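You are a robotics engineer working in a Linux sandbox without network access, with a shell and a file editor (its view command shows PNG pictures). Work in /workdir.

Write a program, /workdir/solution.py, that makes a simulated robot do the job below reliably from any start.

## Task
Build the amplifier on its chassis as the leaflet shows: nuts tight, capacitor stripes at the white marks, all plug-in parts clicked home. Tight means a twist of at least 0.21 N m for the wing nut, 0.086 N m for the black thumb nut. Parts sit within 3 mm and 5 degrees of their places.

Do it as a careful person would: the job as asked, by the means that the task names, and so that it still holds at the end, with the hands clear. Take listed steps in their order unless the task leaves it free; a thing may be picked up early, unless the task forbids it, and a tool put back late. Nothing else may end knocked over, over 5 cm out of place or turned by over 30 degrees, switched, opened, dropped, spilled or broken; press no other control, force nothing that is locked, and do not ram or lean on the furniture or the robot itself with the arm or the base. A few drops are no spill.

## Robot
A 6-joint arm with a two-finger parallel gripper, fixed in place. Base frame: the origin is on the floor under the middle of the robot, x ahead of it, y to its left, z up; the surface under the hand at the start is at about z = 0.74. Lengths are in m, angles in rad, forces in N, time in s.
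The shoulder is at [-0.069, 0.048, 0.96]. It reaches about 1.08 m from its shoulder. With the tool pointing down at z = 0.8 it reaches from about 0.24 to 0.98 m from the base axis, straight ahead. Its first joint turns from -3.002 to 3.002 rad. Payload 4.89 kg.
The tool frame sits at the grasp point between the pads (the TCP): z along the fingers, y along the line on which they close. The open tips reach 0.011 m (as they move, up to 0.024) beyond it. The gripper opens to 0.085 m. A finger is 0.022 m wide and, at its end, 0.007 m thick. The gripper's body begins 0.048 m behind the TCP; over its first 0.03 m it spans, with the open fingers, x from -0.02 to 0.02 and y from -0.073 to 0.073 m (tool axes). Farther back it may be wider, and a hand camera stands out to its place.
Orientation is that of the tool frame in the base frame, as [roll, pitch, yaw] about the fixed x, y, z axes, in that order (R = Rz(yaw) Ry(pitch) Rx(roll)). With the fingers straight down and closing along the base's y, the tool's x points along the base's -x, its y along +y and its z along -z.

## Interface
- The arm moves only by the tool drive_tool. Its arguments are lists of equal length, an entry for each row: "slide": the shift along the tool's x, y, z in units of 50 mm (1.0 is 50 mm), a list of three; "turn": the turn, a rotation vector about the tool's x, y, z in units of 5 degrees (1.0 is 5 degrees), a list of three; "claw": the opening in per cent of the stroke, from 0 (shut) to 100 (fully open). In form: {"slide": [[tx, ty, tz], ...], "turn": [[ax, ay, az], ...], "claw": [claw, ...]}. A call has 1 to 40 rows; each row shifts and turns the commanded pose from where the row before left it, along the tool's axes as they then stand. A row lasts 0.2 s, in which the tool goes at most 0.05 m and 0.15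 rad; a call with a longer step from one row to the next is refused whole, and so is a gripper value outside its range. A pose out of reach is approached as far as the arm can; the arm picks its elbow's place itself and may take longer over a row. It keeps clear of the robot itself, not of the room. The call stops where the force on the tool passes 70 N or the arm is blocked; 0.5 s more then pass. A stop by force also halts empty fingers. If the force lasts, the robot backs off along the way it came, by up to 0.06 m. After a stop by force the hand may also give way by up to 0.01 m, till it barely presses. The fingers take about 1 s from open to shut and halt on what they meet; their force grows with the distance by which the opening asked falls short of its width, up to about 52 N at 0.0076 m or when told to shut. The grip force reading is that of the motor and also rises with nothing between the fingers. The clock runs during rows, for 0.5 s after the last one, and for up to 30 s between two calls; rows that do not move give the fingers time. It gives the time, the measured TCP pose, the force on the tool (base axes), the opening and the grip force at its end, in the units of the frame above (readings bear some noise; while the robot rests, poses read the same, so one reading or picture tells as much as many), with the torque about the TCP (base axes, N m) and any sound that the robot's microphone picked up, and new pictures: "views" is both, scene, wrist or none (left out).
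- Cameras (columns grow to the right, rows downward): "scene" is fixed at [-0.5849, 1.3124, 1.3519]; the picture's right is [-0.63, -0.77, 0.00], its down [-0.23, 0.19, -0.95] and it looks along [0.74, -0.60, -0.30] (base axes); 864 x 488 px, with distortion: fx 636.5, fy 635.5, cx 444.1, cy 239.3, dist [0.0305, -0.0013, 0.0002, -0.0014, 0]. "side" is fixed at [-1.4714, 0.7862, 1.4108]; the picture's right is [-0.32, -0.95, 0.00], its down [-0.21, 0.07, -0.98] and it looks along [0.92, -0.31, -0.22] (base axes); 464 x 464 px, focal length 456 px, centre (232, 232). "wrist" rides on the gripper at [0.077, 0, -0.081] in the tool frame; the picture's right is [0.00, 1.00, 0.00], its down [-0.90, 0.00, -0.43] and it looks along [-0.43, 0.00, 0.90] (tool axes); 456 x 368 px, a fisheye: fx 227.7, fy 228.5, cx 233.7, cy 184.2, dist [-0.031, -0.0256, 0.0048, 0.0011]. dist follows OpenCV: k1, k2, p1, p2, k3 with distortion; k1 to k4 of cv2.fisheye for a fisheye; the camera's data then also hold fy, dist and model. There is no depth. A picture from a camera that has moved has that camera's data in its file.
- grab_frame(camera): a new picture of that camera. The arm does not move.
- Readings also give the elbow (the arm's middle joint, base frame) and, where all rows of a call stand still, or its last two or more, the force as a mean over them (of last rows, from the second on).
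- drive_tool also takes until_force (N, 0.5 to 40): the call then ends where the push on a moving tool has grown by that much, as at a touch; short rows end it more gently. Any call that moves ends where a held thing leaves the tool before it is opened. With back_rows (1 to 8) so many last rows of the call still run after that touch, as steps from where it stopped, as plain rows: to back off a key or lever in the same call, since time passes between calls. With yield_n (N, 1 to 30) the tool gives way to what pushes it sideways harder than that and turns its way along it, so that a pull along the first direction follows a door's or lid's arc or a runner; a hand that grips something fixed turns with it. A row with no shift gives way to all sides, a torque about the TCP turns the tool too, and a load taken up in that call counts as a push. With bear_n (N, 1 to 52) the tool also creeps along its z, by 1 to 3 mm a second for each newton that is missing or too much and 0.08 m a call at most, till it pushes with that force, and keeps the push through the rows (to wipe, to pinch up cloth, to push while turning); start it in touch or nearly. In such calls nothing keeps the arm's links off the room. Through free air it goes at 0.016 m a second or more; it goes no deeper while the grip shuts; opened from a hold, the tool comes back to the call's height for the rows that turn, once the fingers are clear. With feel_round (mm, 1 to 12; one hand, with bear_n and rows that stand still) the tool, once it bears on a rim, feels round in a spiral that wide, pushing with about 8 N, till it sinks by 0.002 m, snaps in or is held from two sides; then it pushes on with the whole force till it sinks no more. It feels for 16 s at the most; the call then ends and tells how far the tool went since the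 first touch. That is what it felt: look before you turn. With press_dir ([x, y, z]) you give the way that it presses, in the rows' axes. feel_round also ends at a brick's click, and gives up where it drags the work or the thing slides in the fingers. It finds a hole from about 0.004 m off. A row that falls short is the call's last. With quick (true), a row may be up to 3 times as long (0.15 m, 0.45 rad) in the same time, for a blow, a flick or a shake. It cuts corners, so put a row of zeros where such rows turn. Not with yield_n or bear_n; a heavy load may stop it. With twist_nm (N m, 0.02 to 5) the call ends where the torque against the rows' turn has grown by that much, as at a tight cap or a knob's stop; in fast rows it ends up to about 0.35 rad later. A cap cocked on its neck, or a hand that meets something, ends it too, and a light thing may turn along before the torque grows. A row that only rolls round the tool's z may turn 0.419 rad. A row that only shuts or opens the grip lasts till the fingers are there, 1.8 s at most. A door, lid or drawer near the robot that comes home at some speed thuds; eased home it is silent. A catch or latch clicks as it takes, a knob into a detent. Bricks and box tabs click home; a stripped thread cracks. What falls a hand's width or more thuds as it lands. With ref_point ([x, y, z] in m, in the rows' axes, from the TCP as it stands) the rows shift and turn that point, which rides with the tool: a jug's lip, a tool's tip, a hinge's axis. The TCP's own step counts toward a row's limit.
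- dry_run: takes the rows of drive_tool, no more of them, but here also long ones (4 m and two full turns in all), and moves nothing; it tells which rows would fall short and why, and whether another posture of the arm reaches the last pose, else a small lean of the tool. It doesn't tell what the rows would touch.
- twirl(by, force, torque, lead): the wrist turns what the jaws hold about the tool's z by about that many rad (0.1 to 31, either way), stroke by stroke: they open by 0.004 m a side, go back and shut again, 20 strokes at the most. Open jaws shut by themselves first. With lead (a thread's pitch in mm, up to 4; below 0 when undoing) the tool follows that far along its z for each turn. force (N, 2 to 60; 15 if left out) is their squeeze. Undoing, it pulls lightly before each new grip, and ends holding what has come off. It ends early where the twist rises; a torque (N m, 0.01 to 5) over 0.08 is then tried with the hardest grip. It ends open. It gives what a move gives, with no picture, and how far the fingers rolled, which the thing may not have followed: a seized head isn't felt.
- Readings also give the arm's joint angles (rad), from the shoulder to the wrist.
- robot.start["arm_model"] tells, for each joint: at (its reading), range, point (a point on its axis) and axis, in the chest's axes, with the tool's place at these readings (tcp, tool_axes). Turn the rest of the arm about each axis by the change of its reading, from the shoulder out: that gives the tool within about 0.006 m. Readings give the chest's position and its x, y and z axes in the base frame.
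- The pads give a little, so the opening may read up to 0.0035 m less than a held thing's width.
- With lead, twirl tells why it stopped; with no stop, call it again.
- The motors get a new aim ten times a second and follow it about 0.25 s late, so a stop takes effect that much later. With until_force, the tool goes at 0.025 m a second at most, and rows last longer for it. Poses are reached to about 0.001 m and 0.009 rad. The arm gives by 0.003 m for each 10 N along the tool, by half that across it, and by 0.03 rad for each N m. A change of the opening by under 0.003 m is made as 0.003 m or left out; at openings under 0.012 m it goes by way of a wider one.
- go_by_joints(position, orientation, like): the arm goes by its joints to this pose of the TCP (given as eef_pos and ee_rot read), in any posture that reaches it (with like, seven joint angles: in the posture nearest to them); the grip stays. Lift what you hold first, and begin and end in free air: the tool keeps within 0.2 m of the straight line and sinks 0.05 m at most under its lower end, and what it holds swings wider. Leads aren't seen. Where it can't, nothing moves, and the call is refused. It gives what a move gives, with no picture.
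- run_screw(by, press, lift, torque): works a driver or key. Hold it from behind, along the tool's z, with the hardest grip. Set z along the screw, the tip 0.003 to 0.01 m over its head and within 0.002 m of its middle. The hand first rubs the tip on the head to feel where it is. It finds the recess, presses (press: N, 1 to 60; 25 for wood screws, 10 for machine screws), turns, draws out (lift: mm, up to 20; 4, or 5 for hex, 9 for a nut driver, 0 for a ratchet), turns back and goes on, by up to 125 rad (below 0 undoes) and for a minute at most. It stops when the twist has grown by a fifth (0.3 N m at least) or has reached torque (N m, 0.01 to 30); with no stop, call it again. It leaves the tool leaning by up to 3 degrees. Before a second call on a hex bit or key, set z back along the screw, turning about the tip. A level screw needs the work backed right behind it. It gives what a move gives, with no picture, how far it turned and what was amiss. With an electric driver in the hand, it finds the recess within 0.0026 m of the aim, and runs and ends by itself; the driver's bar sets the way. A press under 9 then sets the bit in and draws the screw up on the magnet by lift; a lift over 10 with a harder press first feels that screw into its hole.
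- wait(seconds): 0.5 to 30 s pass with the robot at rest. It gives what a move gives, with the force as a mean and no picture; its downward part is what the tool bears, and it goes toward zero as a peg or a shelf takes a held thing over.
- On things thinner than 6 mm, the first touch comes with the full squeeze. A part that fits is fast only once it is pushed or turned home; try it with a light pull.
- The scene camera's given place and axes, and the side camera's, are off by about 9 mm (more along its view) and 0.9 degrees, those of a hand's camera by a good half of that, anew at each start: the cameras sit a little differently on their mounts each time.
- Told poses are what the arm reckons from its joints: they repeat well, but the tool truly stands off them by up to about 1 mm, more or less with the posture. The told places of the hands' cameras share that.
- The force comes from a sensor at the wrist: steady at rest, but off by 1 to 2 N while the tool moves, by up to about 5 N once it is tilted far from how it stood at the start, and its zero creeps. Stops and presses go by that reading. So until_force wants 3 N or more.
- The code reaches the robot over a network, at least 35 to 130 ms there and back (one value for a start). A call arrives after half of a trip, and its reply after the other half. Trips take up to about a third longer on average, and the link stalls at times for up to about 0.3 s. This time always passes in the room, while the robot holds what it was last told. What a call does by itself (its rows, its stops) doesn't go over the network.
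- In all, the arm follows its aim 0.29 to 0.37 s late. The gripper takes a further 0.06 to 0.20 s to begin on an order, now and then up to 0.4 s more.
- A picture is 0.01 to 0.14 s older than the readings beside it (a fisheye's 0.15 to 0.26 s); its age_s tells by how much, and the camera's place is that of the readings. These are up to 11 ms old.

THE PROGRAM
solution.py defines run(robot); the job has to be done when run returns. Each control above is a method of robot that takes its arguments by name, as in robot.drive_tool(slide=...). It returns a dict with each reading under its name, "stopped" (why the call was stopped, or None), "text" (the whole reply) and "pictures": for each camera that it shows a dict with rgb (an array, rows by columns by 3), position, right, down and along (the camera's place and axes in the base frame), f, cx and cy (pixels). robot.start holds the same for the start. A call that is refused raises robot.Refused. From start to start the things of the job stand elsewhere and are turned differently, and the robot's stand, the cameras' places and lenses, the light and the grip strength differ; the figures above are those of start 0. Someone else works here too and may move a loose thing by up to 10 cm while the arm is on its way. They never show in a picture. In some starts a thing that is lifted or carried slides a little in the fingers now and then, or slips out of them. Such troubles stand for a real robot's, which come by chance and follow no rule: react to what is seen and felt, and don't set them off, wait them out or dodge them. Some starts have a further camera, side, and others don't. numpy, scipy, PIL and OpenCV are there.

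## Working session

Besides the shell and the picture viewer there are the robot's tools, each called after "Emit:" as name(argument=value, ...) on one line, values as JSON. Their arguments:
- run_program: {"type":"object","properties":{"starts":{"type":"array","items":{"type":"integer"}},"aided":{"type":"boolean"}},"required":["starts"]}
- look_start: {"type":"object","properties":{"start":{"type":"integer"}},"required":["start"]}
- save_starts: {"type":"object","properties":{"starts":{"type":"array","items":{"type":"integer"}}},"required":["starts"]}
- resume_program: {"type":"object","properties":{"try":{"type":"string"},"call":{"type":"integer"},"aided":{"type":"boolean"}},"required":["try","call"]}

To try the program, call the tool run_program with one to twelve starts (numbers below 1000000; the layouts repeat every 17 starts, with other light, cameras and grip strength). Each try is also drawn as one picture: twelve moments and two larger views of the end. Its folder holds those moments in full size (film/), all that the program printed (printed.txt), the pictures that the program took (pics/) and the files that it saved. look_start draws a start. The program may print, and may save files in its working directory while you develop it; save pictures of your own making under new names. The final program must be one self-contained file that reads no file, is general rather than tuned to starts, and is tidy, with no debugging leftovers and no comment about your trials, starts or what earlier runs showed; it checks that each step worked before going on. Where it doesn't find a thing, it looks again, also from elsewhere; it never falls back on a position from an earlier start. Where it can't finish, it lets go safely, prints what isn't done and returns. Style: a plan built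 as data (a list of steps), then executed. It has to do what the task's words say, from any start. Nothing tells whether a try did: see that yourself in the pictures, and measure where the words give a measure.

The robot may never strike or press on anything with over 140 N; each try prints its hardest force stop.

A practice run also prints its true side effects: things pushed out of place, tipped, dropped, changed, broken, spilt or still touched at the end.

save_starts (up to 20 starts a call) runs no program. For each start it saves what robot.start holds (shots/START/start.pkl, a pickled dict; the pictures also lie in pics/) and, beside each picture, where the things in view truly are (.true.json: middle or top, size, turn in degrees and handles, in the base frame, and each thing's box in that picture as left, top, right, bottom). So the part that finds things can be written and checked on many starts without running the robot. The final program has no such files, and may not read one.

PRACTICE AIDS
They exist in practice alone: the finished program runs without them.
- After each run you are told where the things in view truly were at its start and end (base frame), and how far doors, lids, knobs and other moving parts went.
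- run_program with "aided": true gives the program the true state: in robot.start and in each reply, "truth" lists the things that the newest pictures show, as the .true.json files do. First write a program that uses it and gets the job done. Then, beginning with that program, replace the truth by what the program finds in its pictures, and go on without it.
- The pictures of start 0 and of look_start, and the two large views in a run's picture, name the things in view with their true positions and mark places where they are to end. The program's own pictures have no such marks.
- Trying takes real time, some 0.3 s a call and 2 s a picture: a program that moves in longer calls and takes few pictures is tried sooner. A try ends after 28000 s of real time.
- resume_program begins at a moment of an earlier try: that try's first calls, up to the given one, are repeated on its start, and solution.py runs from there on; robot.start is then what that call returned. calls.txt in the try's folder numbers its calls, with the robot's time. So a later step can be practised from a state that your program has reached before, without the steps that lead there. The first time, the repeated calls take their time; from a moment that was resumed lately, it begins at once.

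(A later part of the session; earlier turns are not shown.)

Emit:
run_program(starts=[78,79,80,81,82,83,84,85,86,87,89,93], aided=true)

```text
start 78: the program ran to its end; ended at 3471 s after 1756 calls; force stops 0; side effects: none; picture: runs/048_start78/film.png
truly, at the start (base frame, m): rubber pad middle [0.111, 0.675, 0.762], turned -41.0 degrees; ring transformer middle [0.252, 0.64, 0.755], turned -37.0 degrees; clamp disc middle [0.168, 0.739, 0.762], turned -41.0 degrees; green main board middle [0.836, 0.477, 0.753], turned -37.0 degrees; wing nut middle [0.449, 0.685, 0.746], turned -109.0 degrees; black thumb nut middle [0.229, 0.507, 0.748], turned -153.0 degrees; black thumb nut middle [-0.009, 0.621, 0.748], turned 144.0 degrees; white ceramic fuse middle [0.739, 0.264, 0.753], turned -38.0 degrees; yellow fuse cover middle [0.804, 0.228, 0.749], turned -153.0 degrees; blue relay middle [0.131, 0.87, 0.746], turned -165.0 degrees; striped capacitor middle [0.713, 0.182, 0.752], turned 77.0 degrees; striped capacitor middle [0.651, 0.435, 0.752], turned 32.0 degrees; red amplifier card middle [0.503, 0.201, 0.747], turned -33.0 degrees; red amplifier card middle [0.463, 0.253, 0.747], turned 83.0 degrees; blue control board middle [0.616, 0.362, 0.755], turned 92.0 degrees; grey ribbed knob middle [0.688, 0.132, 0.748], turned -33.0 degrees
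truly, at the end (base frame, m): rubber pad middle [0.334, 0.571, 0.75], turned -28.0 degrees; ring transformer middle [0.333, 0.572, 0.767], turned -52.0 degrees; clamp disc middle [0.333, 0.572, 0.784], turned -173.0 degrees; green main board middle [0.451, 0.454, 0.773], turned -45.0 degrees; wing nut middle [0.333, 0.571, 0.794], turned 76.0 degrees; black thumb nut middle [0.425, 0.565, 0.772], turned -171.0 degrees; black thumb nut middle [0.475, 0.343, 0.772], turned -26.0 degrees; yellow fuse cover middle [0.383, 0.48, 0.772], turned 135.0 degrees; blue relay middle [0.424, 0.521, 0.776], turned 135.0 degrees; striped capacitor middle [0.468, 0.493, 0.782], turned -45.0 degrees; striped capacitor middle [0.412, 0.437, 0.782], turned -45.0 degrees; red amplifier card middle [0.496, 0.452, 0.784], turned -45.0 degrees; red amplifier card middle [0.522, 0.425, 0.784], turned -44.0 degrees; blue control board middle [0.459, 0.398, 0.778], turned -45.0 degrees; grey ribbed knob middle [0.463, 0.394, 0.792], turned -47.0 degrees; grey ribbed knob middle [0.445, 0.412, 0.792], turned -113.0 degrees
157 the fingers did not close on the clamp disc.
176 the fingers did not close on the clamp disc.
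337 there is no room to grip the clamp disc.
1754 left: 0  real 3455

start 79: the program ran to its end; ended at 2838 s after 1507 calls; force stops 0; side effects: none; picture: runs/048_start79/film.png
truly, at the start (base frame, m): rubber pad middle [0.23, 0.688, 0.762], turned -33.0 degrees; ring transformer middle [0.35, 0.393, 0.755], turned -19.0 degrees; clamp disc middle [0.277, 0.76, 0.762], turned -33.0 degrees; green main board middle [0.885, 0.45, 0.753], turned 165.0 degrees; wing nut middle [0.299, 0.626, 0.748], turned -40.0 degrees; black thumb nut middle [0.106, 0.68, 0.748], turned 133.0 degrees; black thumb nut middle [0.199, 0.796, 0.748], turned -76.0 degrees; yellow fuse cover middle [0.768, 0.024, 0.749], turned -132.0 degrees; blue relay middle [0.228, 0.584, 0.746], turned 36.0 degrees; striped capacitor middle [0.673, 0.021, 0.752], turned -141.0 degrees; striped capacitor middle [0.752, 0.264, 0.752], turned 137.0 degrees; red amplifier card middle [0.865, 0.136, 0.747], turned -42.0 degrees; red amplifier card middle [0.806, 0.259, 0.747], turned 0.0 degrees; blue control board middle [0.437, 0.18, 0.755], turned 98.0 degrees; grey ribbed knob middle [0.911, 0.245, 0.748], turned -138.0 degrees; grey ribbed knob middle [0.629, 0.046, 0.748], turned 157.0 degrees
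truly, at the end (base frame, m): rubber pad middle [0.404, 0.571, 0.75], turned -8.0 degrees; ring transformer middle [0.403, 0.571, 0.767], turned -25.0 degrees; clamp disc middle [0.403, 0.572, 0.784], turned -46.0 degrees; green main board middle [0.52, 0.455, 0.773], turned -45.0 degrees; wing nut middle [0.403, 0.571, 0.794], turned -103.0 degrees; black thumb nut middle [0.545, 0.343, 0.772], turned -125.0 degrees; black thumb nut middle [0.495, 0.565, 0.772], turned 93.0 degrees; yellow fuse cover middle [0.452, 0.48, 0.772], turned -135.0 degrees; blue relay middle [0.493, 0.521, 0.776], turned -45.0 degrees; striped capacitor middle [0.481, 0.437, 0.782], turned -45.0 degrees; striped capacitor middle [0.538, 0.494, 0.783], turned -46.0 degrees; red amplifier card middle [0.565, 0.453, 0.785], turned -45.0 degrees; red amplifier card middle [0.592, 0.426, 0.784], turned -45.0 degrees; blue control board middle [0.529, 0.398, 0.778], turned -45.0 degrees; grey ribbed knob middle [0.532, 0.395, 0.792], turned -153.0 degrees; grey ribbed knob middle [0.514, 0.412, 0.792], turned 161.0 degrees
415 the thumb nut stopped 1.7 mm over its seat.
691 there is no room to grip the thumb nut.
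1505 left: 0  real 3056

start 80: the program ran to its end; ended at 14 s after 7 calls; force stops 0; side effects: none; picture: runs/048_start80/film.png
truly, at the start (base frame, m): rubber pad middle [0.112, 0.638, 0.762], turned -59.0 degrees; ring transformer middle [0.263, 0.284, 0.755], turned 4.0 degrees; clamp disc middle [0.185, 0.683, 0.762], turned -59.0 degrees; green main board middle [0.795, 0.31, 0.753], turned -138.0 degrees; wing nut middle [0.406, 0.635, 0.746], turned 20.0 degrees; black thumb nut middle [0.211, 0.613, 0.748], turned 51.0 degrees; black thumb nut middle [0.268, 0.642, 0.748], turned -63.0 degrees; white ceramic fuse middle [0.643, -0.01, 0.753], turned -68.0 degrees; white ceramic fuse middle [0.673, 0.001, 0.753], turned -68.0 degrees; yellow fuse cover middle [0.733, 0.069, 0.749], turned -32.0 degrees; blue relay middle [0.262, 0.744, 0.746], turned -146.0 degrees; striped capacitor middle [0.518, 0.077, 0.752], turned -62.0 degrees; striped capacitor middle [0.596, 0.1, 0.752], turned 71.0 degrees; red amplifier card middle [0.249, 0.4, 0.747], turned 43.0 degrees; red amplifier card middle [0.681, 0.222, 0.747], turned 6.0 degrees; blue control board middle [0.657, 0.347, 0.755], turned -137.0 degrees
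truly, at the end (base frame, m): rubber pad middle [0.112, 0.638, 0.762], turned -59.0 degrees; ring transformer middle [0.263, 0.284, 0.755], turned 4.0 degrees; clamp disc middle [0.185, 0.683, 0.762], turned -59.0 degrees; green main board middle [0.795, 0.31, 0.753], turned -138.0 degrees; wing nut middle [0.406, 0.635, 0.746], turned 20.0 degrees; black thumb nut middle [0.211, 0.613, 0.748], turned 51.0 degrees; black thumb nut middle [0.268, 0.642, 0.748], turned -63.0 degrees; white ceramic fuse middle [0.643, -0.01, 0.753], turned -68.0 degrees; yellow fuse cover middle [0.733, 0.069, 0.749], turned -32.0 degrees; blue relay middle [0.262, 0.744, 0.746], turned -146.0 degrees; striped capacitor middle [0.518, 0.077, 0.752], turned -62.0 degrees; striped capacitor middle [0.596, 0.1, 0.752], turned 71.0 degrees; red amplifier card middle [0.249, 0.4, 0.747], turned 43.0 degrees; red amplifier card middle [0.681, 0.222, 0.747], turned 6.0 degrees; blue control board middle [0.657, 0.347, 0.755], turned -137.0 degrees; grey ribbed knob middle [0.758, 0.127, 0.748], turned 78.0 degrees
7 CRASH
cls,name,lambda s,*a,**k:f(old,s,*a,**k))
                                                            ~^^^^^^^^^^^^^^
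  File "/workdir/dev/job.py", line 45, in _
    try: return old(s,*a,**k)
                ~~~^^^^^^^^^^
  File "/workdir/src/p70_pilot.py", line 48, in travel
    first, last = self.clear_of(self.arm.aim, balls), self.clear_of(goal, balls)
                                                      ~~~~~~~~~~~~~^^^^^^^^^^^^^
  File "/workdir/src/p70_pilot.py", line 38, in clear_of
    angles = self.arm.kinematics.joints(tool, -0.02)
  File "/workdir/src/p40_arm.py", line 29, in joints
    along = pose[:3, 2]
            ~~~~^^^^^^^
TypeError: 'NoneType' object is not subscriptable

start 81: the program ran to its end; ended at 2260 s after 1006 calls; force stops 0; side effects: none; picture: runs/048_start81/film.png
truly, at the start (base frame, m): rubber pad middle [0.204, 0.677, 0.762], turned -48.0 degrees; ring transformer middle [0.37, 0.784, 0.755], turned -68.0 degrees; clamp disc middle [0.268, 0.735, 0.762], turned -48.0 degrees; green main board middle [0.925, 0.377, 0.753], turned -133.0 degrees; wing nut middle [0.31, 0.68, 0.746], turned 130.0 degrees; black thumb nut middle [0.136, 0.485, 0.748], turned -146.0 degrees; black thumb nut middle [0.122, 0.63, 0.75], turned -35.0 degrees; yellow fuse cover middle [0.727, 0.334, 0.749], turned -148.0 degrees; blue relay middle [0.184, 0.595, 0.746], turned 36.0 degrees; striped capacitor middle [0.614, 0.167, 0.752], turned -55.0 degrees; striped capacitor middle [0.552, 0.234, 0.752], turned 17.0 degrees; red amplifier card middle [0.817, 0.125, 0.747], turned -159.0 degrees; red amplifier card middle [0.73, 0.06, 0.747], turned -50.0 degrees; blue control board middle [0.43, 0.186, 0.755], turned -47.0 degrees; grey ribbed knob middle [0.673, 0.271, 0.748], turned -99.0 degrees; grey ribbed knob middle [0.701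, 0.413, 0.748], turned 28.0 degrees
truly, at the end (base frame, m): rubber pad middle [0.368, 0.606, 0.75], turned -15.0 degrees; ring transformer middle [0.368, 0.607, 0.767], turned -90.0 degrees; clamp disc middle [0.246, 0.752, 0.754], turned -24.0 degrees; green main board middle [0.925, 0.377, 0.753], turned -133.0 degrees; wing nut middle [0.31, 0.68, 0.746], turned 130.0 degrees; black thumb nut middle [0.136, 0.485, 0.748], turned -146.0 degrees; black thumb nut middle [0.122, 0.63, 0.75], turned -35.0 degrees; yellow fuse cover middle [0.727, 0.334, 0.749], turned -148.0 degrees; blue relay middle [0.184, 0.595, 0.746], turned 36.0 degrees; striped capacitor middle [0.614, 0.167, 0.752], turned -55.0 degrees; striped capacitor middle [0.552, 0.234, 0.752], turned 17.0 degrees; red amplifier card middle [0.817, 0.125, 0.747], turned -159.0 degrees; red amplifier card middle [0.73, 0.06, 0.747], turned -50.0 degrees; blue control board middle [0.43, 0.186, 0.755], turned -47.0 degrees; grey ribbed knob middle [0.673, 0.271, 0.748], turned -99.0 degrees; orange ribbed knob middle [0.577, 0.571, 0.748], turned -106.0 degrees
109 the arm stopped: TEST DROP: the held thing left the tool.
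215 the fingers did not close on the clamp disc.
353 there is no room to grip the clamp disc.
515 there is no room to grip the clamp disc.
678 no clamp disc is to be seen.
841 no clamp disc is to be seen.
1004 no clamp disc is to be seen.
1006 left: 17 clamp disc on the transformer real 1545

start 82: the program ran to its end; ended at 2390 s after 1147 calls; force stops 0; side effects: none; picture: runs/048_start82/film.png
truly, at the start (base frame, m): rubber pad middle [0.12, 0.582, 0.762], turned -44.0 degrees; ring transformer middle [0.29, 0.796, 0.755], turned -180.0 degrees; clamp disc middle [0.18, 0.645, 0.762], turned -44.0 degrees; green main board middle [0.818, 0.35, 0.753], turned -158.0 degrees; wing nut middle [0.163, 0.494, 0.746], turned 69.0 degrees; black thumb nut middle [0.068, 0.616, 0.748], turned -27.0 degrees; black thumb nut middle [0.197, 0.768, 0.75], turned -11.0 degrees; yellow fuse cover middle [0.717, 0.189, 0.749], turned 146.0 degrees; blue relay middle [0.237, 0.682, 0.746], turned -168.0 degrees; striped capacitor middle [0.61, 0.002, 0.752], turned 173.0 degrees; striped capacitor middle [0.56, 0.066, 0.752], turned 68.0 degrees; red amplifier card middle [0.289, 0.326, 0.747], turned -86.0 degrees; red amplifier card middle [0.543, 0.485, 0.747], turned -39.0 degrees; blue control board middle [0.329, 0.211, 0.755], turned 129.0 degrees; grey ribbed knob middle [0.555, -0.104, 0.748], turned 76.0 degrees; grey ribbed knob middle [0.446, 0.196, 0.748], turned 103.0 degrees
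truly, at the end (base frame, m): rubber pad middle [0.332, 0.501, 0.75], turned -29.0 degrees; ring transformer middle [0.331, 0.501, 0.767], turned 166.0 degrees; clamp disc middle [0.332, 0.501, 0.784], turned -60.0 degrees; green main board middle [0.448, 0.384, 0.773], turned -45.0 degrees; wing nut middle [0.331, 0.5, 0.794], turned -103.0 degrees; black thumb nut middle [0.068, 0.616, 0.748], turned -27.0 degrees; black thumb nut middle [0.423, 0.495, 0.772], turned -102.0 degrees; yellow fuse cover middle [0.717, 0.189, 0.749], turned 146.0 degrees; blue relay middle [0.237, 0.682, 0.746], turned -168.0 degrees; striped capacitor middle [0.61, 0.002, 0.752], turned 173.0 degrees; striped capacitor middle [0.56, 0.066, 0.752], turned 68.0 degrees; red amplifier card middle [0.289, 0.326, 0.747], turned -86.0 degrees; red amplifier card middle [0.543, 0.485, 0.747], turned -39.0 degrees; blue control board middle [0.329, 0.211, 0.755], turned 129.0 degrees; grey ribbed knob middle [0.555, -0.104, 0.748], turned 76.0 degrees; grey ribbed knob middle [0.446, 0.196, 0.748], turned 103.0 degrees
789 no thumb nut is to be seen.
892 there is no room to grip the thumb nut.
988 there is no room to grip the thumb nut.
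1000 there is no room to grip the thumb nut.
1023 the fingers met something over the thumb nut.
1145 the fingers did not close on the thumb nut.
1147 left: 13 front thumb nut real 2362

start 83: the program ran to its end; ended at 2897 s after 1448 calls; force stops 0; side effects: none; picture: runs/048_start83/film.png
truly, at the start (base frame, m): rubber pad middle [0.185, 0.609, 0.762], turned -41.0 degrees; ring transformer middle [0.261, 0.787, 0.755], turned 78.0 degrees; clamp disc middle [0.242, 0.673, 0.762], turned -41.0 degrees; green main board middle [0.862, 0.278, 0.753], turned 36.0 degrees; wing nut middle [0.413, 0.607, 0.746], turned 8.0 degrees; black thumb nut middle [0.13, 0.555, 0.748], turned -15.0 degrees; black thumb nut middle [0.157, 0.713, 0.748], turned -172.0 degrees; yellow fuse cover middle [0.686, 0.186, 0.749], turned -51.0 degrees; blue relay middle [0.059, 0.477, 0.746], turned 30.0 degrees; striped capacitor middle [0.38, 0.13, 0.752], turned 136.0 degrees; striped capacitor middle [0.588, 0.054, 0.752], turned 65.0 degrees; red amplifier card middle [0.597, 0.44, 0.747], turned -85.0 degrees; red amplifier card middle [0.723, 0.386, 0.747], turned -145.0 degrees; blue control board middle [0.535, 0.482, 0.755], turned 144.0 degrees; grey ribbed knob middle [0.5, 0.12, 0.748], turned 61.0 degrees; grey ribbed knob middle [0.612, 0.317, 0.748], turned -100.0 degrees
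truly, at the end (base frame, m): rubber pad middle [0.333, 0.5, 0.75], turned -15.0 degrees; ring transformer middle [0.332, 0.501, 0.767], turned 53.0 degrees; clamp disc middle [0.333, 0.501, 0.784], turned -150.0 degrees; green main board middle [0.449, 0.383, 0.773], turned -45.0 degrees; wing nut middle [0.332, 0.5, 0.794], turned 75.0 degrees; black thumb nut middle [0.424, 0.494, 0.772], turned -31.0 degrees; black thumb nut middle [0.473, 0.272, 0.772], turned -35.0 degrees; yellow fuse cover middle [0.381, 0.409, 0.772], turned -135.0 degrees; blue relay middle [0.422, 0.45, 0.776], turned -45.0 degrees; striped capacitor middle [0.466, 0.422, 0.783], turned -46.0 degrees; striped capacitor middle [0.41, 0.366, 0.782], turned -44.0 degrees; red amplifier card middle [0.52, 0.354, 0.784], turned -45.0 degrees; red amplifier card middle [0.493, 0.381, 0.784], turned -45.0 degrees; blue control board middle [0.457, 0.327, 0.778], turned -45.0 degrees; grey ribbed knob middle [0.443, 0.341, 0.792], turned 64.0 degrees; grey ribbed knob middle [0.461, 0.323, 0.792], turned -129.0 degrees
107 the arm stopped: TEST DROP: the held thing left the tool.
215 the arm stopped: TEST DROP: the held thing left the tool.
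1446 left: 0  real 3086

start 84: the program ran to its end; ended at 1977 s after 898 calls; force stops 0; side effects: none; picture: runs/048_start84/film.png
truly, at the start (base frame, m): rubber pad middle [0.464, 0.327, 0.762], turned -92.0 degrees; ring transformer middle [0.383, -0.145, 0.755], turned -94.0 degrees; clamp disc middle [0.55, 0.324, 0.762], turned -92.0 degrees; green main board middle [0.812, -0.285, 0.753], turned 175.0 degrees; wing nut middle [0.674, 0.129, 0.746], turned 108.0 degrees; black thumb nut middle [0.296, 0.348, 0.748], turned 165.0 degrees; black thumb nut middle [0.624, 0.277, 0.75], turned -118.0 degrees; white ceramic fuse middle [0.477, -0.469, 0.753], turned -83.0 degrees; white ceramic fuse middle [0.509, -0.465, 0.753], turned -83.0 degrees; yellow fuse cover middle [0.718, -0.477, 0.749], turned -133.0 degrees; blue relay middle [0.682, 0.204, 0.746], turned 138.0 degrees; striped capacitor middle [0.397, -0.306, 0.752], turned -23.0 degrees; striped capacitor middle [0.611, -0.282, 0.752], turned 16.0 degrees; red amplifier card middle [0.408, 0.017, 0.747], turned -111.0 degrees; red amplifier card middle [0.675, -0.158, 0.747], turned -6.0 degrees; blue control board middle [0.509, -0.377, 0.755], turned -26.0 degrees
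truly, at the end (base frame, m): rubber pad middle [0.539, 0.118, 0.75], turned -166.0 degrees; ring transformer middle [0.539, 0.119, 0.767], turned -71.0 degrees; clamp disc middle [0.539, 0.119, 0.784], turned -107.0 degrees; green main board middle [0.812, -0.285, 0.753], turned 175.0 degrees; wing nut middle [0.6, 0.231, 0.746], turned 4.0 degrees; black thumb nut middle [0.296, 0.348, 0.748], turned 165.0 degrees; black thumb nut middle [0.624, 0.277, 0.75], turned -118.0 degrees; yellow fuse cover middle [0.718, -0.477, 0.749], turned -133.0 degrees; blue relay middle [0.682, 0.204, 0.746], turned 138.0 degrees; striped capacitor middle [0.397, -0.306, 0.752], turned -23.0 degrees; striped capacitor middle [0.611, -0.282, 0.752], turned 16.0 degrees; red amplifier card middle [0.408, 0.017, 0.747], turned -111.0 degrees; red amplifier card middle [0.675, -0.158, 0.747], turned -6.0 degrees; blue control board middle [0.509, -0.377, 0.755], turned -26.0 degrees; grey ribbed knob middle [0.606, -0.403, 0.748], turned -157.0 degrees; grey ribbed knob middle [0.407, -0.435, 0.748], turned 113.0 degrees
110 the arm stopped: stopped in row 15: the held thing left the tool; the commanded 
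361 the arm stopped: stopped in row 4: the held thing left the tool; the commanded p
479 the wing nut stopped 0.9 mm over its seat.
583 there is no room to grip the wing nut.
600 the arm stopped: TEST DROP: the held thing left the tool.
769 the wing nut cannot be taken so that it fits.
882 the wing nut stopped 0.3 mm over its seat.
898 left: 16 wing nut real 1712

start 85: the program ran to its end; ended at 1854 s after 932 calls; force stops 0; side effects: none; picture: runs/048_start85/film.png
truly, at the start (base frame, m): rubber pad middle [0.188, 0.711, 0.762], turned -45.0 degrees; ring transformer middle [0.245, 0.638, 0.755], turned -162.0 degrees; clamp disc middle [0.249, 0.772, 0.762], turned -45.0 degrees; green main board middle [0.842, 0.391, 0.753], turned -62.0 degrees; wing nut middle [0.322, 0.713, 0.746], turned 117.0 degrees; black thumb nut middle [0.174, 0.502, 0.748], turned 6.0 degrees; black thumb nut middle [0.165, 0.828, 0.748], turned 57.0 degrees; yellow fuse cover middle [0.662, 0.101, 0.749], turned 117.0 degrees; blue relay middle [0.267, 0.927, 0.746], turned -96.0 degrees; striped capacitor middle [0.643, 0.248, 0.752], turned 25.0 degrees; striped capacitor middle [0.765, 0.268, 0.752], turned -144.0 degrees; red amplifier card middle [0.336, 0.428, 0.747], turned 20.0 degrees; red amplifier card middle [0.557, 0.215, 0.747], turned -19.0 degrees; blue control board middle [0.298, 0.273, 0.755], turned -132.0 degrees; grey ribbed knob middle [0.838, 0.158, 0.748], turned 65.0 degrees; grey ribbed knob middle [0.508, 0.158, 0.748], turned -86.0 degrees
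truly, at the end (base frame, m): rubber pad middle [0.368, 0.607, 0.75], turned -31.0 degrees; ring transformer middle [0.368, 0.606, 0.767], turned -180.0 degrees; clamp disc middle [0.368, 0.607, 0.784], turned -61.0 degrees; green main board middle [0.485, 0.49, 0.773], turned -45.0 degrees; wing nut middle [0.368, 0.606, 0.794], turned -107.0 degrees; black thumb nut middle [0.46, 0.601, 0.772], turned -10.0 degrees; black thumb nut middle [0.509, 0.379, 0.772], turned -11.0 degrees; yellow fuse cover middle [0.662, 0.101, 0.749], turned 117.0 degrees; blue relay middle [0.267, 0.927, 0.746], turned -96.0 degrees; striped capacitor middle [0.643, 0.248, 0.752], turned 25.0 degrees; striped capacitor middle [0.765, 0.268, 0.752], turned -144.0 degrees; red amplifier card middle [0.336, 0.428, 0.747], turned 20.0 degrees; red amplifier card middle [0.557, 0.215, 0.747], turned -19.0 degrees; blue control board middle [0.298, 0.273, 0.755], turned -132.0 degrees; grey ribbed knob middle [0.838, 0.158, 0.748], turned 65.0 degrees; grey ribbed knob middle [0.508, 0.158, 0.748], turned -86.0 degrees
108 the ring transformer has slid in the fingers.
881 the arm stopped: TEST DROP: the held thing left the tool.
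898 there is no room to grip the fuse.
905 there is no room to grip the fuse.
913 there is no room to grip the fuse.
921 there is no room to grip the fuse.
930 there is no room to grip the fuse.
932 left: 12 back fuse real 2042

start 86: the program ran to its end; ended at 3048 s after 1652 calls; force stops 0; side effects: none; picture: runs/048_start86/film.png
truly, at the start (base frame, m): rubber pad middle [0.301, 0.594, 0.762], turned -54.0 degrees; ring transformer middle [0.352, 0.395, 0.755], turned -1.0 degrees; clamp disc middle [0.371, 0.645, 0.762], turned -54.0 degrees; green main board middle [0.985, 0.293, 0.753], turned 98.0 degrees; wing nut middle [0.439, 0.622, 0.746], turned 25.0 degrees; black thumb nut middle [0.286, 0.523, 0.748], turned -171.0 degrees; black thumb nut middle [0.188, 0.499, 0.748], turned -159.0 degrees; yellow fuse cover middle [0.556, 0.229, 0.749], turned 11.0 degrees; blue relay middle [0.371, 0.539, 0.746], turned 98.0 degrees; striped capacitor middle [0.768, 0.152, 0.752], turned 40.0 degrees; striped capacitor middle [0.784, 0.216, 0.752], turned -96.0 degrees; red amplifier card middle [0.727, 0.266, 0.747], turned 141.0 degrees; red amplifier card middle [0.477, 0.274, 0.747], turned 97.0 degrees; blue control board middle [0.612, -0.007, 0.755], turned -30.0 degrees; grey ribbed knob middle [0.896, 0.117, 0.748], turned 97.0 degrees; grey ribbed knob middle [0.868, 0.087, 0.748], turned 3.0 degrees
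truly, at the end (base frame, m): rubber pad middle [0.474, 0.499, 0.75], turned -116.0 degrees; ring transformer middle [0.473, 0.5, 0.767], turned -1.0 degrees; clamp disc middle [0.473, 0.5, 0.784], turned -70.0 degrees; green main board middle [0.59, 0.383, 0.773], turned -45.0 degrees; wing nut middle [0.473, 0.499, 0.794], turned -87.0 degrees; black thumb nut middle [0.615, 0.272, 0.772], turned 45.0 degrees; black thumb nut middle [0.565, 0.494, 0.772], turned -88.0 degrees; yellow fuse cover middle [0.522, 0.408, 0.772], turned -45.0 degrees; blue relay middle [0.563, 0.449, 0.776], turned -45.0 degrees; striped capacitor middle [0.752, 0.129, 0.753], turned -121.0 degrees; striped capacitor middle [0.607, 0.422, 0.782], turned -45.0 degrees; red amplifier card middle [0.727, 0.266, 0.747], turned 141.0 degrees; red amplifier card middle [0.477, 0.274, 0.747], turned 97.0 degrees; blue control board middle [0.612, -0.007, 0.755], turned -30.0 degrees; grey ribbed knob middle [0.896, 0.117, 0.748], turned 97.0 degrees; grey ribbed knob middle [0.87, 0.084, 0.748], turned 5.0 degrees
346 the arm stopped: TEST DROP: the held thing left the tool.
1099 the capacitor does not lie as it did.
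1252 no capacitor is to be seen.
1341 no capacitor is to be seen.
1424 no capacitor is to be seen.
1508 no capacitor is to be seen.
1579 no capacitor is to be seen.
1650 no capacitor is to be seen.
1652 left: 7 front capacitor real 3032

start 87: the program ran to its end; ended at 2512 s after 1327 calls; force stops 0; side effects: none; picture: runs/048_start87/film.png
truly, at the start (base frame, m): rubber pad middle [0.339, 0.521, 0.762], turned -24.0 degrees; ring transformer middle [0.306, 0.374, 0.755], turned -64.0 degrees; clamp disc middle [0.374, 0.599, 0.762], turned -24.0 degrees; green main board middle [0.936, 0.368, 0.753], turned 166.0 degrees; wing nut middle [0.462, 0.641, 0.746], turned 99.0 degrees; black thumb nut middle [0.249, 0.459, 0.748], turned -46.0 degrees; black thumb nut middle [0.243, 0.522, 0.748], turned 9.0 degrees; yellow fuse cover middle [0.88, 0.181, 0.749], turned 69.0 degrees; blue relay middle [0.288, 0.671, 0.746], turned -2.0 degrees; striped capacitor middle [0.569, -0.028, 0.752], turned 135.0 degrees; striped capacitor middle [0.805, 0.243, 0.76], turned -116.0 degrees; red amplifier card middle [0.407, 0.275, 0.747], turned 64.0 degrees; red amplifier card middle [0.788, 0.089, 0.747], turned 126.0 degrees; blue control board middle [0.725, 0.23, 0.755], turned -69.0 degrees; grey ribbed knob middle [0.854, 0.113, 0.748], turned -167.0 degrees; grey ribbed knob middle [0.919, 0.055, 0.748], turned 167.0 degrees
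truly, at the end (base frame, m): rubber pad middle [0.44, 0.465, 0.75], turned -71.0 degrees; ring transformer middle [0.439, 0.464, 0.767], turned -67.0 degrees; clamp disc middle [0.44, 0.465, 0.784], turned -26.0 degrees; green main board middle [0.557, 0.348, 0.773], turned -45.0 degrees; wing nut middle [0.439, 0.464, 0.794], turned 97.0 degrees; black thumb nut middle [0.531, 0.459, 0.772], turned -26.0 degrees; black thumb nut middle [0.581, 0.237, 0.772], turned -41.0 degrees; yellow fuse cover middle [0.489, 0.373, 0.772], turned 45.0 degrees; blue relay middle [0.53, 0.414, 0.776], turned 135.0 degrees; striped capacitor middle [0.518, 0.33, 0.783], turned -45.0 degrees; striped capacitor middle [0.575, 0.387, 0.782], turned -45.0 degrees; red amplifier card middle [0.629, 0.319, 0.784], turned -45.0 degrees; red amplifier card middle [0.602, 0.345, 0.784], turned -45.0 degrees; blue control board middle [0.566, 0.291, 0.778], turned -45.0 degrees; grey ribbed knob middle [0.551, 0.306, 0.792], turned -161.0 degrees; grey ribbed knob middle [0.569, 0.288, 0.792], turned 146.0 degrees
1325 left: 0  real 2826

start 89: the program ran to its end; ended at 2582 s after 1423 calls; force stops 0; side effects: none; picture: runs/048_start89/film.png
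truly, at the start (base frame, m): rubber pad middle [0.274, 0.678, 0.762], turned -25.0 degrees; ring transformer middle [0.203, 0.608, 0.755], turned 113.0 degrees; clamp disc middle [0.31, 0.756, 0.762], turned -25.0 degrees; green main board middle [0.956, 0.499, 0.753], turned 10.0 degrees; wing nut middle [0.284, 0.834, 0.746], turned 4.0 degrees; black thumb nut middle [0.096, 0.652, 0.748], turned -140.0 degrees; black thumb nut middle [0.144, 0.723, 0.748], turned 135.0 degrees; yellow fuse cover middle [0.888, 0.202, 0.749], turned -19.0 degrees; blue relay middle [0.32, 0.623, 0.746], turned -147.0 degrees; striped capacitor middle [0.816, 0.33, 0.76], turned 8.0 degrees; striped capacitor middle [0.767, 0.293, 0.76], turned -80.0 degrees; red amplifier card middle [0.384, 0.494, 0.747], turned 174.0 degrees; red amplifier card middle [0.701, 0.317, 0.75], turned 42.0 degrees; blue control board middle [0.741, 0.391, 0.755], turned -35.0 degrees; grey ribbed knob middle [0.431, 0.219, 0.748], turned 91.0 degrees; grey ribbed knob middle [0.551, 0.252, 0.748], turned -53.0 degrees
truly, at the end (base frame, m): rubber pad middle [0.438, 0.606, 0.75], turned 3.0 degrees; ring transformer middle [0.438, 0.605, 0.767], turned 98.0 degrees; clamp disc middle [0.439, 0.605, 0.784], turned -42.0 degrees; green main board middle [0.555, 0.489, 0.773], turned -45.0 degrees; wing nut middle [0.438, 0.605, 0.794], turned -78.0 degrees; black thumb nut middle [0.53, 0.6, 0.772], turned 168.0 degrees; black thumb nut middle [0.58, 0.378, 0.772], turned 73.0 degrees; yellow fuse cover middle [0.487, 0.515, 0.772], turned -46.0 degrees; blue relay middle [0.528, 0.555, 0.776], turned -45.0 degrees; striped capacitor middle [0.573, 0.528, 0.782], turned -45.0 degrees; striped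 capacitor middle [0.516, 0.471, 0.782], turned -45.0 degrees; red amplifier card middle [0.627, 0.459, 0.785], turned -45.0 degrees; red amplifier card middle [0.6, 0.486, 0.784], turned -45.0 degrees; blue control board middle [0.563, 0.432, 0.778], turned -45.0 degrees; grey ribbed knob middle [0.549, 0.447, 0.792], turned 71.0 degrees; grey ribbed knob middle [0.567, 0.429, 0.792], turned -128.0 degrees
1248 the arm stopped: stopped in row 9: the held thing left the tool; the commanded p
1303 the arm stopped: TEST DROP: the held thing left the tool.
1421 left: 0  real 2848

start 93: the program ran to its end; ended at 2815 s after 1456 calls; force stops 0; side effects: none; picture: runs/048_start93/film.png
truly, at the start (base frame, m): rubber pad middle [0.313, 0.695, 0.762], turned -38.0 degrees; ring transformer middle [0.1, 0.587, 0.755], turned -149.0 degrees; clamp disc middle [0.366, 0.763, 0.762], turned -38.0 degrees; green main board middle [0.908, 0.396, 0.753], turned 29.0 degrees; wing nut middle [0.448, 0.712, 0.746], turned -170.0 degrees; black thumb nut middle [0.29, 0.569, 0.748], turned -86.0 degrees; black thumb nut middle [0.179, 0.646, 0.748], turned 42.0 degrees; white ceramic fuse middle [0.605, 0.132, 0.753], turned -76.0 degrees; white ceramic fuse middle [0.636, 0.139, 0.753], turned -76.0 degrees; yellow fuse cover middle [0.796, 0.129, 0.749], turned -62.0 degrees; blue relay middle [0.137, 0.706, 0.746], turned -141.0 degrees; striped capacitor middle [0.705, 0.199, 0.752], turned -68.0 degrees; striped capacitor middle [0.781, 0.286, 0.752], turned -112.0 degrees; red amplifier card middle [0.467, 0.348, 0.747], turned 28.0 degrees; red amplifier card middle [0.681, 0.24, 0.753], turned -30.0 degrees; blue control board middle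 [0.719, 0.443, 0.755], turned -46.0 degrees
truly, at the end (base frame, m): rubber pad middle [0.404, 0.571, 0.75], turned -8.0 degrees; ring transformer middle [0.404, 0.571, 0.767], turned -178.0 degrees; clamp disc middle [0.403, 0.572, 0.784], turned -56.0 degrees; green main board middle [0.52, 0.455, 0.773], turned -45.0 degrees; wing nut middle [0.403, 0.571, 0.794], turned -97.0 degrees; black thumb nut middle [0.495, 0.566, 0.772], turned 46.0 degrees; black thumb nut middle [0.545, 0.344, 0.772], turned -75.0 degrees; yellow fuse cover middle [0.453, 0.481, 0.772], turned -135.0 degrees; blue relay middle [0.493, 0.522, 0.776], turned 135.0 degrees; striped capacitor middle [0.538, 0.494, 0.782], turned -45.0 degrees; striped capacitor middle [0.482, 0.438, 0.782], turned -45.0 degrees; red amplifier card middle [0.565, 0.453, 0.784], turned -45.0 degrees; red amplifier card middle [0.592, 0.426, 0.784], turned -45.0 degrees; blue control board middle [0.529, 0.399, 0.778], turned -45.0 degrees; grey ribbed knob middle [0.533, 0.395, 0.792], turned -141.0 degrees; grey ribbed knob middle [0.515, 0.413, 0.792], turned 1.0 degrees
843 the fuse does not click home.
1454 left: 0  real 3087
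```

```bash
cd /workdir; sec(){ awk -v a=$2 -v b=$3 '$1>=a && $1<=b' runs/048_start$1/log.txt | cut -c1-${4:-190}; }; echo 78; sec 78 130 420; echo; echo 81; sec 81 100 420
```

```text
78
136   sink 24.6:-0 23.0:-0 20.8:0 18.9:0 16.9:-0 14.8:-0 12.7:-0 10.6:-0 9.0:-0 6.9:0 4.9:-0 2.9:-0 0.8:0 0.4:4 F [0.0, -0.9, 0.7]
139 == clamp disc on the transformer clock 274 real 291
149  examine clamp disc->clamp disc merit 1.28 at [-353.9, 1.6, 22.0] moved [-0.6, -1.1, -0.0] z [-0.0, -0.0, 1.0]  | true lamp disc d[0.5, 0.5, 0.2] tilt 0
149  take cost -0.44 lean 0/0 w48 tip [0.0, 0.0, 1.0]
157 !! Setback: the fingers did not close on the clamp disc.
158 == clamp disc on the transformer clock 312 real 315
168  examine clamp disc->clamp disc merit 1.36 at [-360.7, -2.3, 22.0] moved [-7.4, 2.2, 0.0] z [-0.0, 0.0, 1.0]  | true lamp disc d[1.0, 0.6, 0.2] tilt 0
168  take cost -0.44 lean 0/0 w48 tip [0.0, 0.0, 1.0]
176 !! Setback: the fingers did not close on the clamp disc.
177 == clamp disc on the transformer clock 354 real 339
187  enter 3 views clamp disc [(0.27, [-375.1, 3.9, 22.0])] 0s
187  examine clamp disc->clamp disc merit 0.47 at [-384.6, -9.9, 2.0] moved [-22.3, 11.6, -20.0] z [0.0, 0.0, 1.0] DOUBT | true lamp disc d[3.7, 1.2, -9.8] tilt 26
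193  enter 3 views clamp disc [(0.35, [-389.1, -0.2, 2.0])] 0s
193  examine clamp disc->clamp disc merit 0.42 at [-384.6, -9.8, 2.0] moved [-16.4, -3.0, -20.0] z [-0.0, -0.0, 1.0] DOUBT | true lamp disc d[3.8, 1.3, -9.8] tilt 26
199  enter 3 views clamp disc [(0.31, [-376.6, -21.9, 22.0])] 0s
199  examine clamp disc->clamp disc merit 0.39 at [-384.7, -9.7, 2.0] moved [-3.6, -9.8, -0.0] z [-0.0, -0.0, 1.0] DOUBT | true lamp disc d[3.8, 1.4, -9.8] tilt 26
205  enter 3 views clamp disc [(0.35, [-385.9, -22.7, 2.0])] 0s
205  examine clamp disc->clamp disc merit 0.38 at [-384.7, -9.7, 2.0] moved [3.0, 14.4, -20.0] z [0.0, 0.0, 1.0] DOUBT | true lamp disc d[3.8, 1.4, -9.8] tilt 26
211  enter 3 views clamp disc [(0.34, [-386.2, -22.8, 2.0])] 0s
211  examine clamp disc->clamp disc merit 0.33 at [-384.7, -9.7, 2.0] moved [10.1, 8.4, 0.0] z [0.0, 0.0, 1.0] DOUBT | true lamp disc d[3.8, 1.4, -9.8] tilt 26
217  enter 3 views clamp disc [(0.33, [-386.1, -22.6, 2.0])] 0s
217  examine clamp disc->clamp disc merit 0.33 at [-384.9, -9.7, 2.0] moved [10.2, 8.3, -0.0] z [0.0, -0.0, 1.0] DOUBT | true lamp disc d[3.6, 1.5, -9.8] tilt 26
235  enter 9 views clamp disc [] 2s
241  enter 3 views clamp disc [(0.33, [-378.7, -23.5, 22.0])] 0s
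241  examine clamp disc->clamp disc merit 0.40 at [-384.7, -9.9, 2.0] moved [10.1, 8.0, -0.0] z [0.0, -0.0, 1.0] DOUBT | true lamp disc d[3.7, 1.3, -9.8] tilt 26
247  enter 3 views clamp disc [(0.35, [-386.0, -22.8, 2.0])] 0s
247  examine clamp disc->clamp disc merit 0.39 at [-384.7, -9.7, 2.0] moved [5.6, 14.0, -20.0] z [-0.0, -0.0, 1.0] DOUBT | true lamp disc d[3.8, 1.4, -9.8] tilt 26
247  enter 9 views clamp disc [] 0s
253  enter 3 views clamp disc [(0.31, [-380.0, -23.7, 22.0])] 0s
253  examine clamp disc->clamp disc merit 0.35 at [-384.8, -9.7, 2.0] moved [10.1, 8.4, 0.0] z [0.0, 0.0, 1.0] DOUBT | true lamp disc d[3.7, 1.4, -9.8] tilt 26
259  enter 3 views clamp disc [(0.35, [-386.2, -22.9, 2.0])] 0s
259  examine clamp disc->clamp disc merit 0.38 at [-384.7, -9.7, 2.0] moved [6.6, 13.2, -20.0] z [0.0, -0.0, 1.0] DOUBT | true lamp disc d[3.8, 1.4, -9.8] tilt 26
307  enter 24 views clamp disc [] 5s
313  enter 3 views clamp disc [(0.34, [-386.0, -23.1, 2.0])] 0s
313  examine clamp disc->clamp disc merit 0.38 at [-384.8, -9.8, 2.0] moved [10.2, 8.3, -0.0] z [0.0, -0.0, 1.0] DOUBT | true lamp disc d[3.6, 1.4, -9.8] tilt 26
319  enter 3 views clamp disc [(0.28, [-384.6, 5.5, 2.0])] 0s
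319  examine clamp disc->clamp disc merit 0.30 at [-386.0, -23.1, 2.0] moved [0.0, 0.0, 0.0] z [0.0, 0.0, 1.0] DOUBT | true lamp disc d[-6.6, -7.1, -9.8] tilt 26
319  enter 24 views clamp disc [] 1s
325  enter 3 views clamp disc [(0.35, [-383.4, -27.7, 2.0])] 0s
325  examine clamp disc->clamp disc merit 0.36 at [-384.8, -10.0, 2.0] moved [-11.1, -10.8, -0.0] z [-0.0, -0.0, 1.0] DOUBT | true lamp disc d[3.6, 1.3, -9.8] tilt 26
331  enter 3 views clamp disc [(0.33, [-386.1, -22.9, 2.0])] 0s
331  examine clamp disc->clamp disc merit 0.36 at [-384.7, -9.6, 2.0] moved [11.9, 13.7, 0.0] z [0.0, 0.0, 1.0] DOUBT | true lamp disc d[3.9, 1.5, -9.8] tilt 26
337  enter 3 views clamp disc [] 0s
337  examine clamp disc->clamp disc merit 0.35 at [-384.5, -9.8, 2.0] moved [0.1, 0.0, 0.0] z [-0.0, 0.0, 1.0] DOUBT | true lamp disc d[3.8, 1.2, -9.8] tilt 26
337 !! Setback: there is no room to grip the clamp disc.
338 == clamp disc on the transformer clock 734 real 580
348  enter 3 views clamp disc [(0.33, [-378.5, -23.5, 22.0])] 0s
348  examine clamp disc->clamp disc merit 0.42 at [-384.8, -9.8, 2.0] moved [10.2, 8.3, -0.0] z [0.0, -0.0, 1.0] DOUBT | true lamp disc d[3.6, 1.4, -9.8] tilt 26
354  enter 3 views clamp disc [(0.35, [-386.0, -22.8, 2.0])] 0s
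354  examine clamp disc->clamp disc merit 0.38 at [-384.7, -9.9, 2.0] moved [5.4, 14.0, -20.0] z [-0.0, -0.0, 1.0] DOUBT | true lamp disc d[3.7, 1.3, -9.8] tilt 26
360  enter 3 views clamp disc [(0.29, [-386.1, 5.4, 2.0])] 0s
360  examine clamp disc->clamp disc merit 0.29 at [-386.0, -22.8, 2.0] moved [0.0, 0.0, 0.0] z [0.0, 0.0, 1.0] DOUBT | true lamp disc d[-6.5, -6.9, -9.8] tilt 26
366  enter 3 views clamp disc [(0.33, [-388.0, 0.6, 2.0])] 0s
366  examine clamp disc->clamp disc merit 0.38 at [-384.8, -9.6, 2.0] moved [-9.7, -11.5, 0.0] z [-0.0, -0.0, 1.0] DOUBT | true lamp disc d[3.8, 1.5, -9.8] tilt 26
372  enter 3 views clamp disc [(0.32, [-388.0, 1.0, 2.0])] 0s
372  examine clamp disc->clamp disc merit 0.36 at [-384.7, -9.6, 2.0] moved [-4.9, -9.6, -0.0] z [0.0, -0.0, 1.0] DOUBT | true lamp disc d[3.8, 1.4, -9.8] tilt 26
378  enter 3 views clamp disc [(0.32, [-387.7, 0.6, 2.0])] 0s
378  examine clamp disc->clamp disc merit 0.34 at [-384.7, -9.6, 2.0] moved [-5.2, -9.8, 0.0] z [-0.0, -0.0, 1.0] DOUBT | true lamp disc d[3.9, 1.5, -9.8] tilt 26
396  enter 9 views clamp disc [] 2s
402  examine clamp disc->clamp disc merit 0.95 at [-386.1, -12.3, 11.3] moved [-8.0, -10.2, 9.3] z [0.4, -0.2, 0.9]  | true lamp disc d[1.0, 0.6, -0.5] tilt 26
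402  take cost -0.45 lean 6/30 w48 tip [-6.6, 0.0, 2.6]
412    hover [0.0, -0.1, -0.0] 0.55 last 0.31 gap 0.0475 F [0.5, -0.7, -2.8]

81
108    hover [0.0, -0.0, -0.0] 0.77 last 0.78 gap 0.0572 F [0.3, 0.6, -3.3]
109   stop: TEST DROP: the held thing left the tool [0.6, 1.1, -0.3] 0.0853
109 !! Setback: the arm stopped: TEST DROP: the held thing left the tool.
110 == ring transformer on the pad clock 227 real 250
120   FALL at [-118.4, -1.1, 93.5] truly [([-193.9, 95.1, 15.3], 0)]
126  examine ring transformer->ring transformer merit 1.23 at [-194.8, 94.5, 14.9] moved [-3.0, 18.5, -8.2] z [-0.0, -0.0, 1.0]  | true ansformer d[-1.0, 0.2, -0.4] tilt 0
126  take cost -1.00 lean 0/0 w58 tip [0.0, 0.0, 3.0]
135    hover [-0.2, 0.1, 0.0] 0.72 last 0.72 gap 0.0564 F [0.5, 0.4, -3.0]
145   sink -0.8:-0 -2.1:-0 -3.0:0 -4.1:0 -4.9:0 -6.0:0 -6.0:3 F [0.1, 0.1, -0.1]
155  examine ring transformer->ring transformer merit 1.33 at [-120.9, -175.4, 14.9] moved [-0.6, 0.4, 0.2] z [-0.0, -0.0, 1.0]  | true ansformer d[-1.3, -0.1, -0.4] tilt 0
155  take cost -1.00 lean 0/0 w58 tip [0.0, 0.0, 6.0]
164    hover [0.1, -0.0, 0.0] 0.72 last 0.77 gap 0.0559 F [0.3, 0.7, -2.6]
168   hold [-0.2, 0.3, 0.0] [-0.0, 0.1, 0.0] 0.70 [0.7, 0.3, -0.5] [-0.0, 1.5, 0.0] 0.72 | true ansformer d[-1.1, -0.4, 0.0] tilt 0
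169   lined up: off [-0.2, -0.6] [-3.5, 0.9, 3.4]
169   base [-0.3, -0.2, 0.0] 0.54
193   sink 22.8:0 21.0:-0 18.8:-0 16.8:0 14.9:0 12.9:-0 10.6:0 8.8:0 6.7:-0 4.8:-0 3.0:-0 0.8:-0 0.2:4 0.2:8 F [-0.7, 0.2, 5.0]
197 == clamp disc on the transformer clock 402 real 403
207  examine clamp disc->clamp disc merit 1.27 at [-279.4, 20.5, 22.0] moved [-0.2, -0.4, -0.0] z [-0.0, -0.0, 1.0]  | true lamp disc d[-0.6, -0.4, -0.3] tilt 0
207  take cost -0.44 lean 0/0 w48 tip [0.0, 0.0, 1.0]
213   stop: stopped in row 1: the held thing left the tool; the commande [0.0, 0.6, 1.7] 0.04
215 !! Setback: the fingers did not close on the clamp disc.
216 == clamp disc on the transformer clock 441 real 426
226  enter 3 views clamp disc [(0.35, [-310.5, 13.3, 22.0])] 0s
226  examine clamp disc->clamp disc merit 0.13 at [-279.4, 20.5, 22.0] moved [0.0, 0.0, 0.0] z [-0.0, -0.0, 1.0] DOUBT 
232  enter 3 views clamp disc [(0.37, [-303.9, 28.4, 22.0])] 0s
232  examine clamp disc->clamp disc merit 0.45 at [-304.2, 19.5, 2.0] moved [8.9, 0.0, -20.0] z [-0.0, -0.0, 1.0] DOUBT | true lamp disc d[3.2, -0.6, -12.3] tilt 32
238  enter 3 views clamp disc [(0.35, [-304.1, 29.0, 22.0])] 0s
238  examine clamp disc->clamp disc merit 0.40 at [-304.2, 19.9, 2.0] moved [-6.2, -5.9, -20.0] z [-0.0, -0.0, 1.0] DOUBT | true lamp disc d[3.4, -0.4, -12.3] tilt 32
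244  enter 3 views clamp disc [(0.35, [-303.9, 28.7, 22.0])] 0s
244  examine clamp disc->clamp disc merit 0.40 at [-304.0, 19.7, 2.0] moved [-6.6, -6.7, -20.0] z [-0.0, -0.0, 1.0] DOUBT | true lamp disc d[3.4, -0.6, -12.3] tilt 32
250  enter 3 views clamp disc [(0.35, [-304.2, 28.6, 22.0])] 0s
250  examine clamp disc->clamp disc merit 0.42 at [-304.3, 19.7, 2.0] moved [-6.7, -6.1, -20.0] z [-0.0, -0.0, 1.0] DOUBT | true lamp disc d[3.2, -0.4, -12.3] tilt 32
256  enter 3 views clamp disc [(0.35, [-303.9, 28.8, 22.0])] 0s
256  examine clamp disc->clamp disc merit 0.41 at [-304.2, 19.8, 2.0] moved [-6.2, -6.3, -20.0] z [-0.0, -0.0, 1.0] DOUBT | true lamp disc d[3.4, -0.4, -12.3] tilt 32
274  enter 9 views clamp disc [] 2s
280  enter 3 views clamp disc [(0.39, [-312.0, 11.6, 22.0])] 0s
280  examine clamp disc->clamp disc merit 0.40 at [-303.7, 20.2, 2.0] moved [-5.9, -6.2, -20.0] z [-0.0, 0.0, 1.0] DOUBT | true lamp disc d[4.0, -0.5, -12.3] tilt 32
286  enter 3 views clamp disc [(0.37, [-304.2, 28.4, 22.0])] 0s
286  examine clamp disc->clamp disc merit 0.44 at [-304.3, 20.0, 2.0] moved [11.3, 0.5, -20.0] z [-0.0, -0.0, 1.0] DOUBT | true lamp disc d[3.4, -0.2, -12.3] tilt 32
286  enter 9 views clamp disc [] 0s
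292  enter 3 views clamp disc [(0.35, [-304.1, 28.4, 22.0])] 0s
292  examine clamp disc->clamp disc merit 0.42 at [-304.2, 19.5, 2.0] moved [-6.3, -6.3, -20.0] z [-0.0, -0.0, 1.0] DOUBT | true lamp disc d[3.1, -0.6, -12.3] tilt 32
298  enter 3 views clamp disc [(0.35, [-304.2, 28.7, 22.0])] 0s
298  examine clamp disc->clamp disc merit 0.42 at [-304.2, 19.9, 2.0] moved [-6.1, -6.0, -20.0] z [-0.0, -0.0, 1.0] DOUBT | true lamp disc d[3.4, -0.4, -12.3] tilt 32
347  enter 24 views clamp disc [] 4s
353  examine clamp disc->clamp disc merit 0.50 at [-304.0, 20.2, 2.0] moved [-5.8, -6.1, -20.0] z [-0.0, 0.0, 1.0]  | true lamp disc d[3.8, -0.2, -12.3] tilt 32
353 !! Setback: there is no room to grip the clamp disc.
354 == clamp disc on the transformer clock 746 real 620
364  enter 3 views clamp disc [(0.39, [-310.8, 13.2, 22.0])] 0s
364  examine clamp disc->clamp disc merit 0.35 at [-304.4, 19.1, 2.0] moved [-1.1, -0.5, -0.0] z [0.0, -0.0, 1.0] DOUBT | true lamp disc d[2.7, -0.7, -12.3] tilt 32
370  enter 3 views clamp disc [(0.37, [-304.1, 28.5, 22.0])] 0s
370  examine clamp disc->clamp disc merit 0.42 at [-304.2, 19.6, 2.0] moved [9.2, -0.1, -20.0] z [-0.0, -0.0, 1.0] DOUBT | true lamp disc d[3.2, -0.5, -12.3] tilt 32
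376  enter 3 views clamp disc [(0.35, [-303.8, 28.4, 22.0])] 0s
376  examine clamp disc->clamp disc merit 0.39 at [-304.1, 19.3, 2.0] moved [-6.5, -6.5, -20.0] z [-0.0, -0.0, 1.0] DOUBT | true lamp disc d[3.1, -0.9, -12.3] tilt 32
382  enter 3 views clamp disc [(0.35, [-304.0, 28.6, 22.0])] 0s
382  examine clamp disc->clamp disc merit 0.40 at [-304.2, 19.8, 2.0] moved [-6.4, -5.8, -20.0] z [-0.0, -0.0, 1.0] DOUBT | true lamp disc d[3.3, -0.4, -12.3] tilt 32
388  enter 3 views clamp disc [(0.35, [-304.2, 28.6, 22.0])] 0s
388  examine clamp disc->clamp disc merit 0.42 at [-304.2, 19.6, 2.0] moved [-6.5, -6.2, -20.0] z [-0.0, -0.0, 1.0] DOUBT | true lamp disc d[3.2, -0.5, -12.3] tilt 32
394  enter 3 views clamp disc [(0.35, [-304.0, 28.7, 22.0])] 0s
394  examine clamp disc->clamp disc merit 0.39 at [-304.2, 19.4, 2.0] moved [-6.5, -6.4, -20.0] z [-0.0, -0.0, 1.0] DOUBT | true lamp disc d[3.0, -0.6, -12.3] tilt 32
412  enter 9 views clamp disc [] 2s
418  enter 3 views clamp disc [(0.38, [-312.1, 11.3, 22.0])] 0s
418  examine clamp disc->clamp disc merit 0.41 at [-303.5, 20.5, 2.0] moved [-5.5, -6.2, -20.0] z [-0.0, 0.0, 1.0] DOUBT | true lamp disc d[4.3, -0.4, -12.3] tilt 32
```

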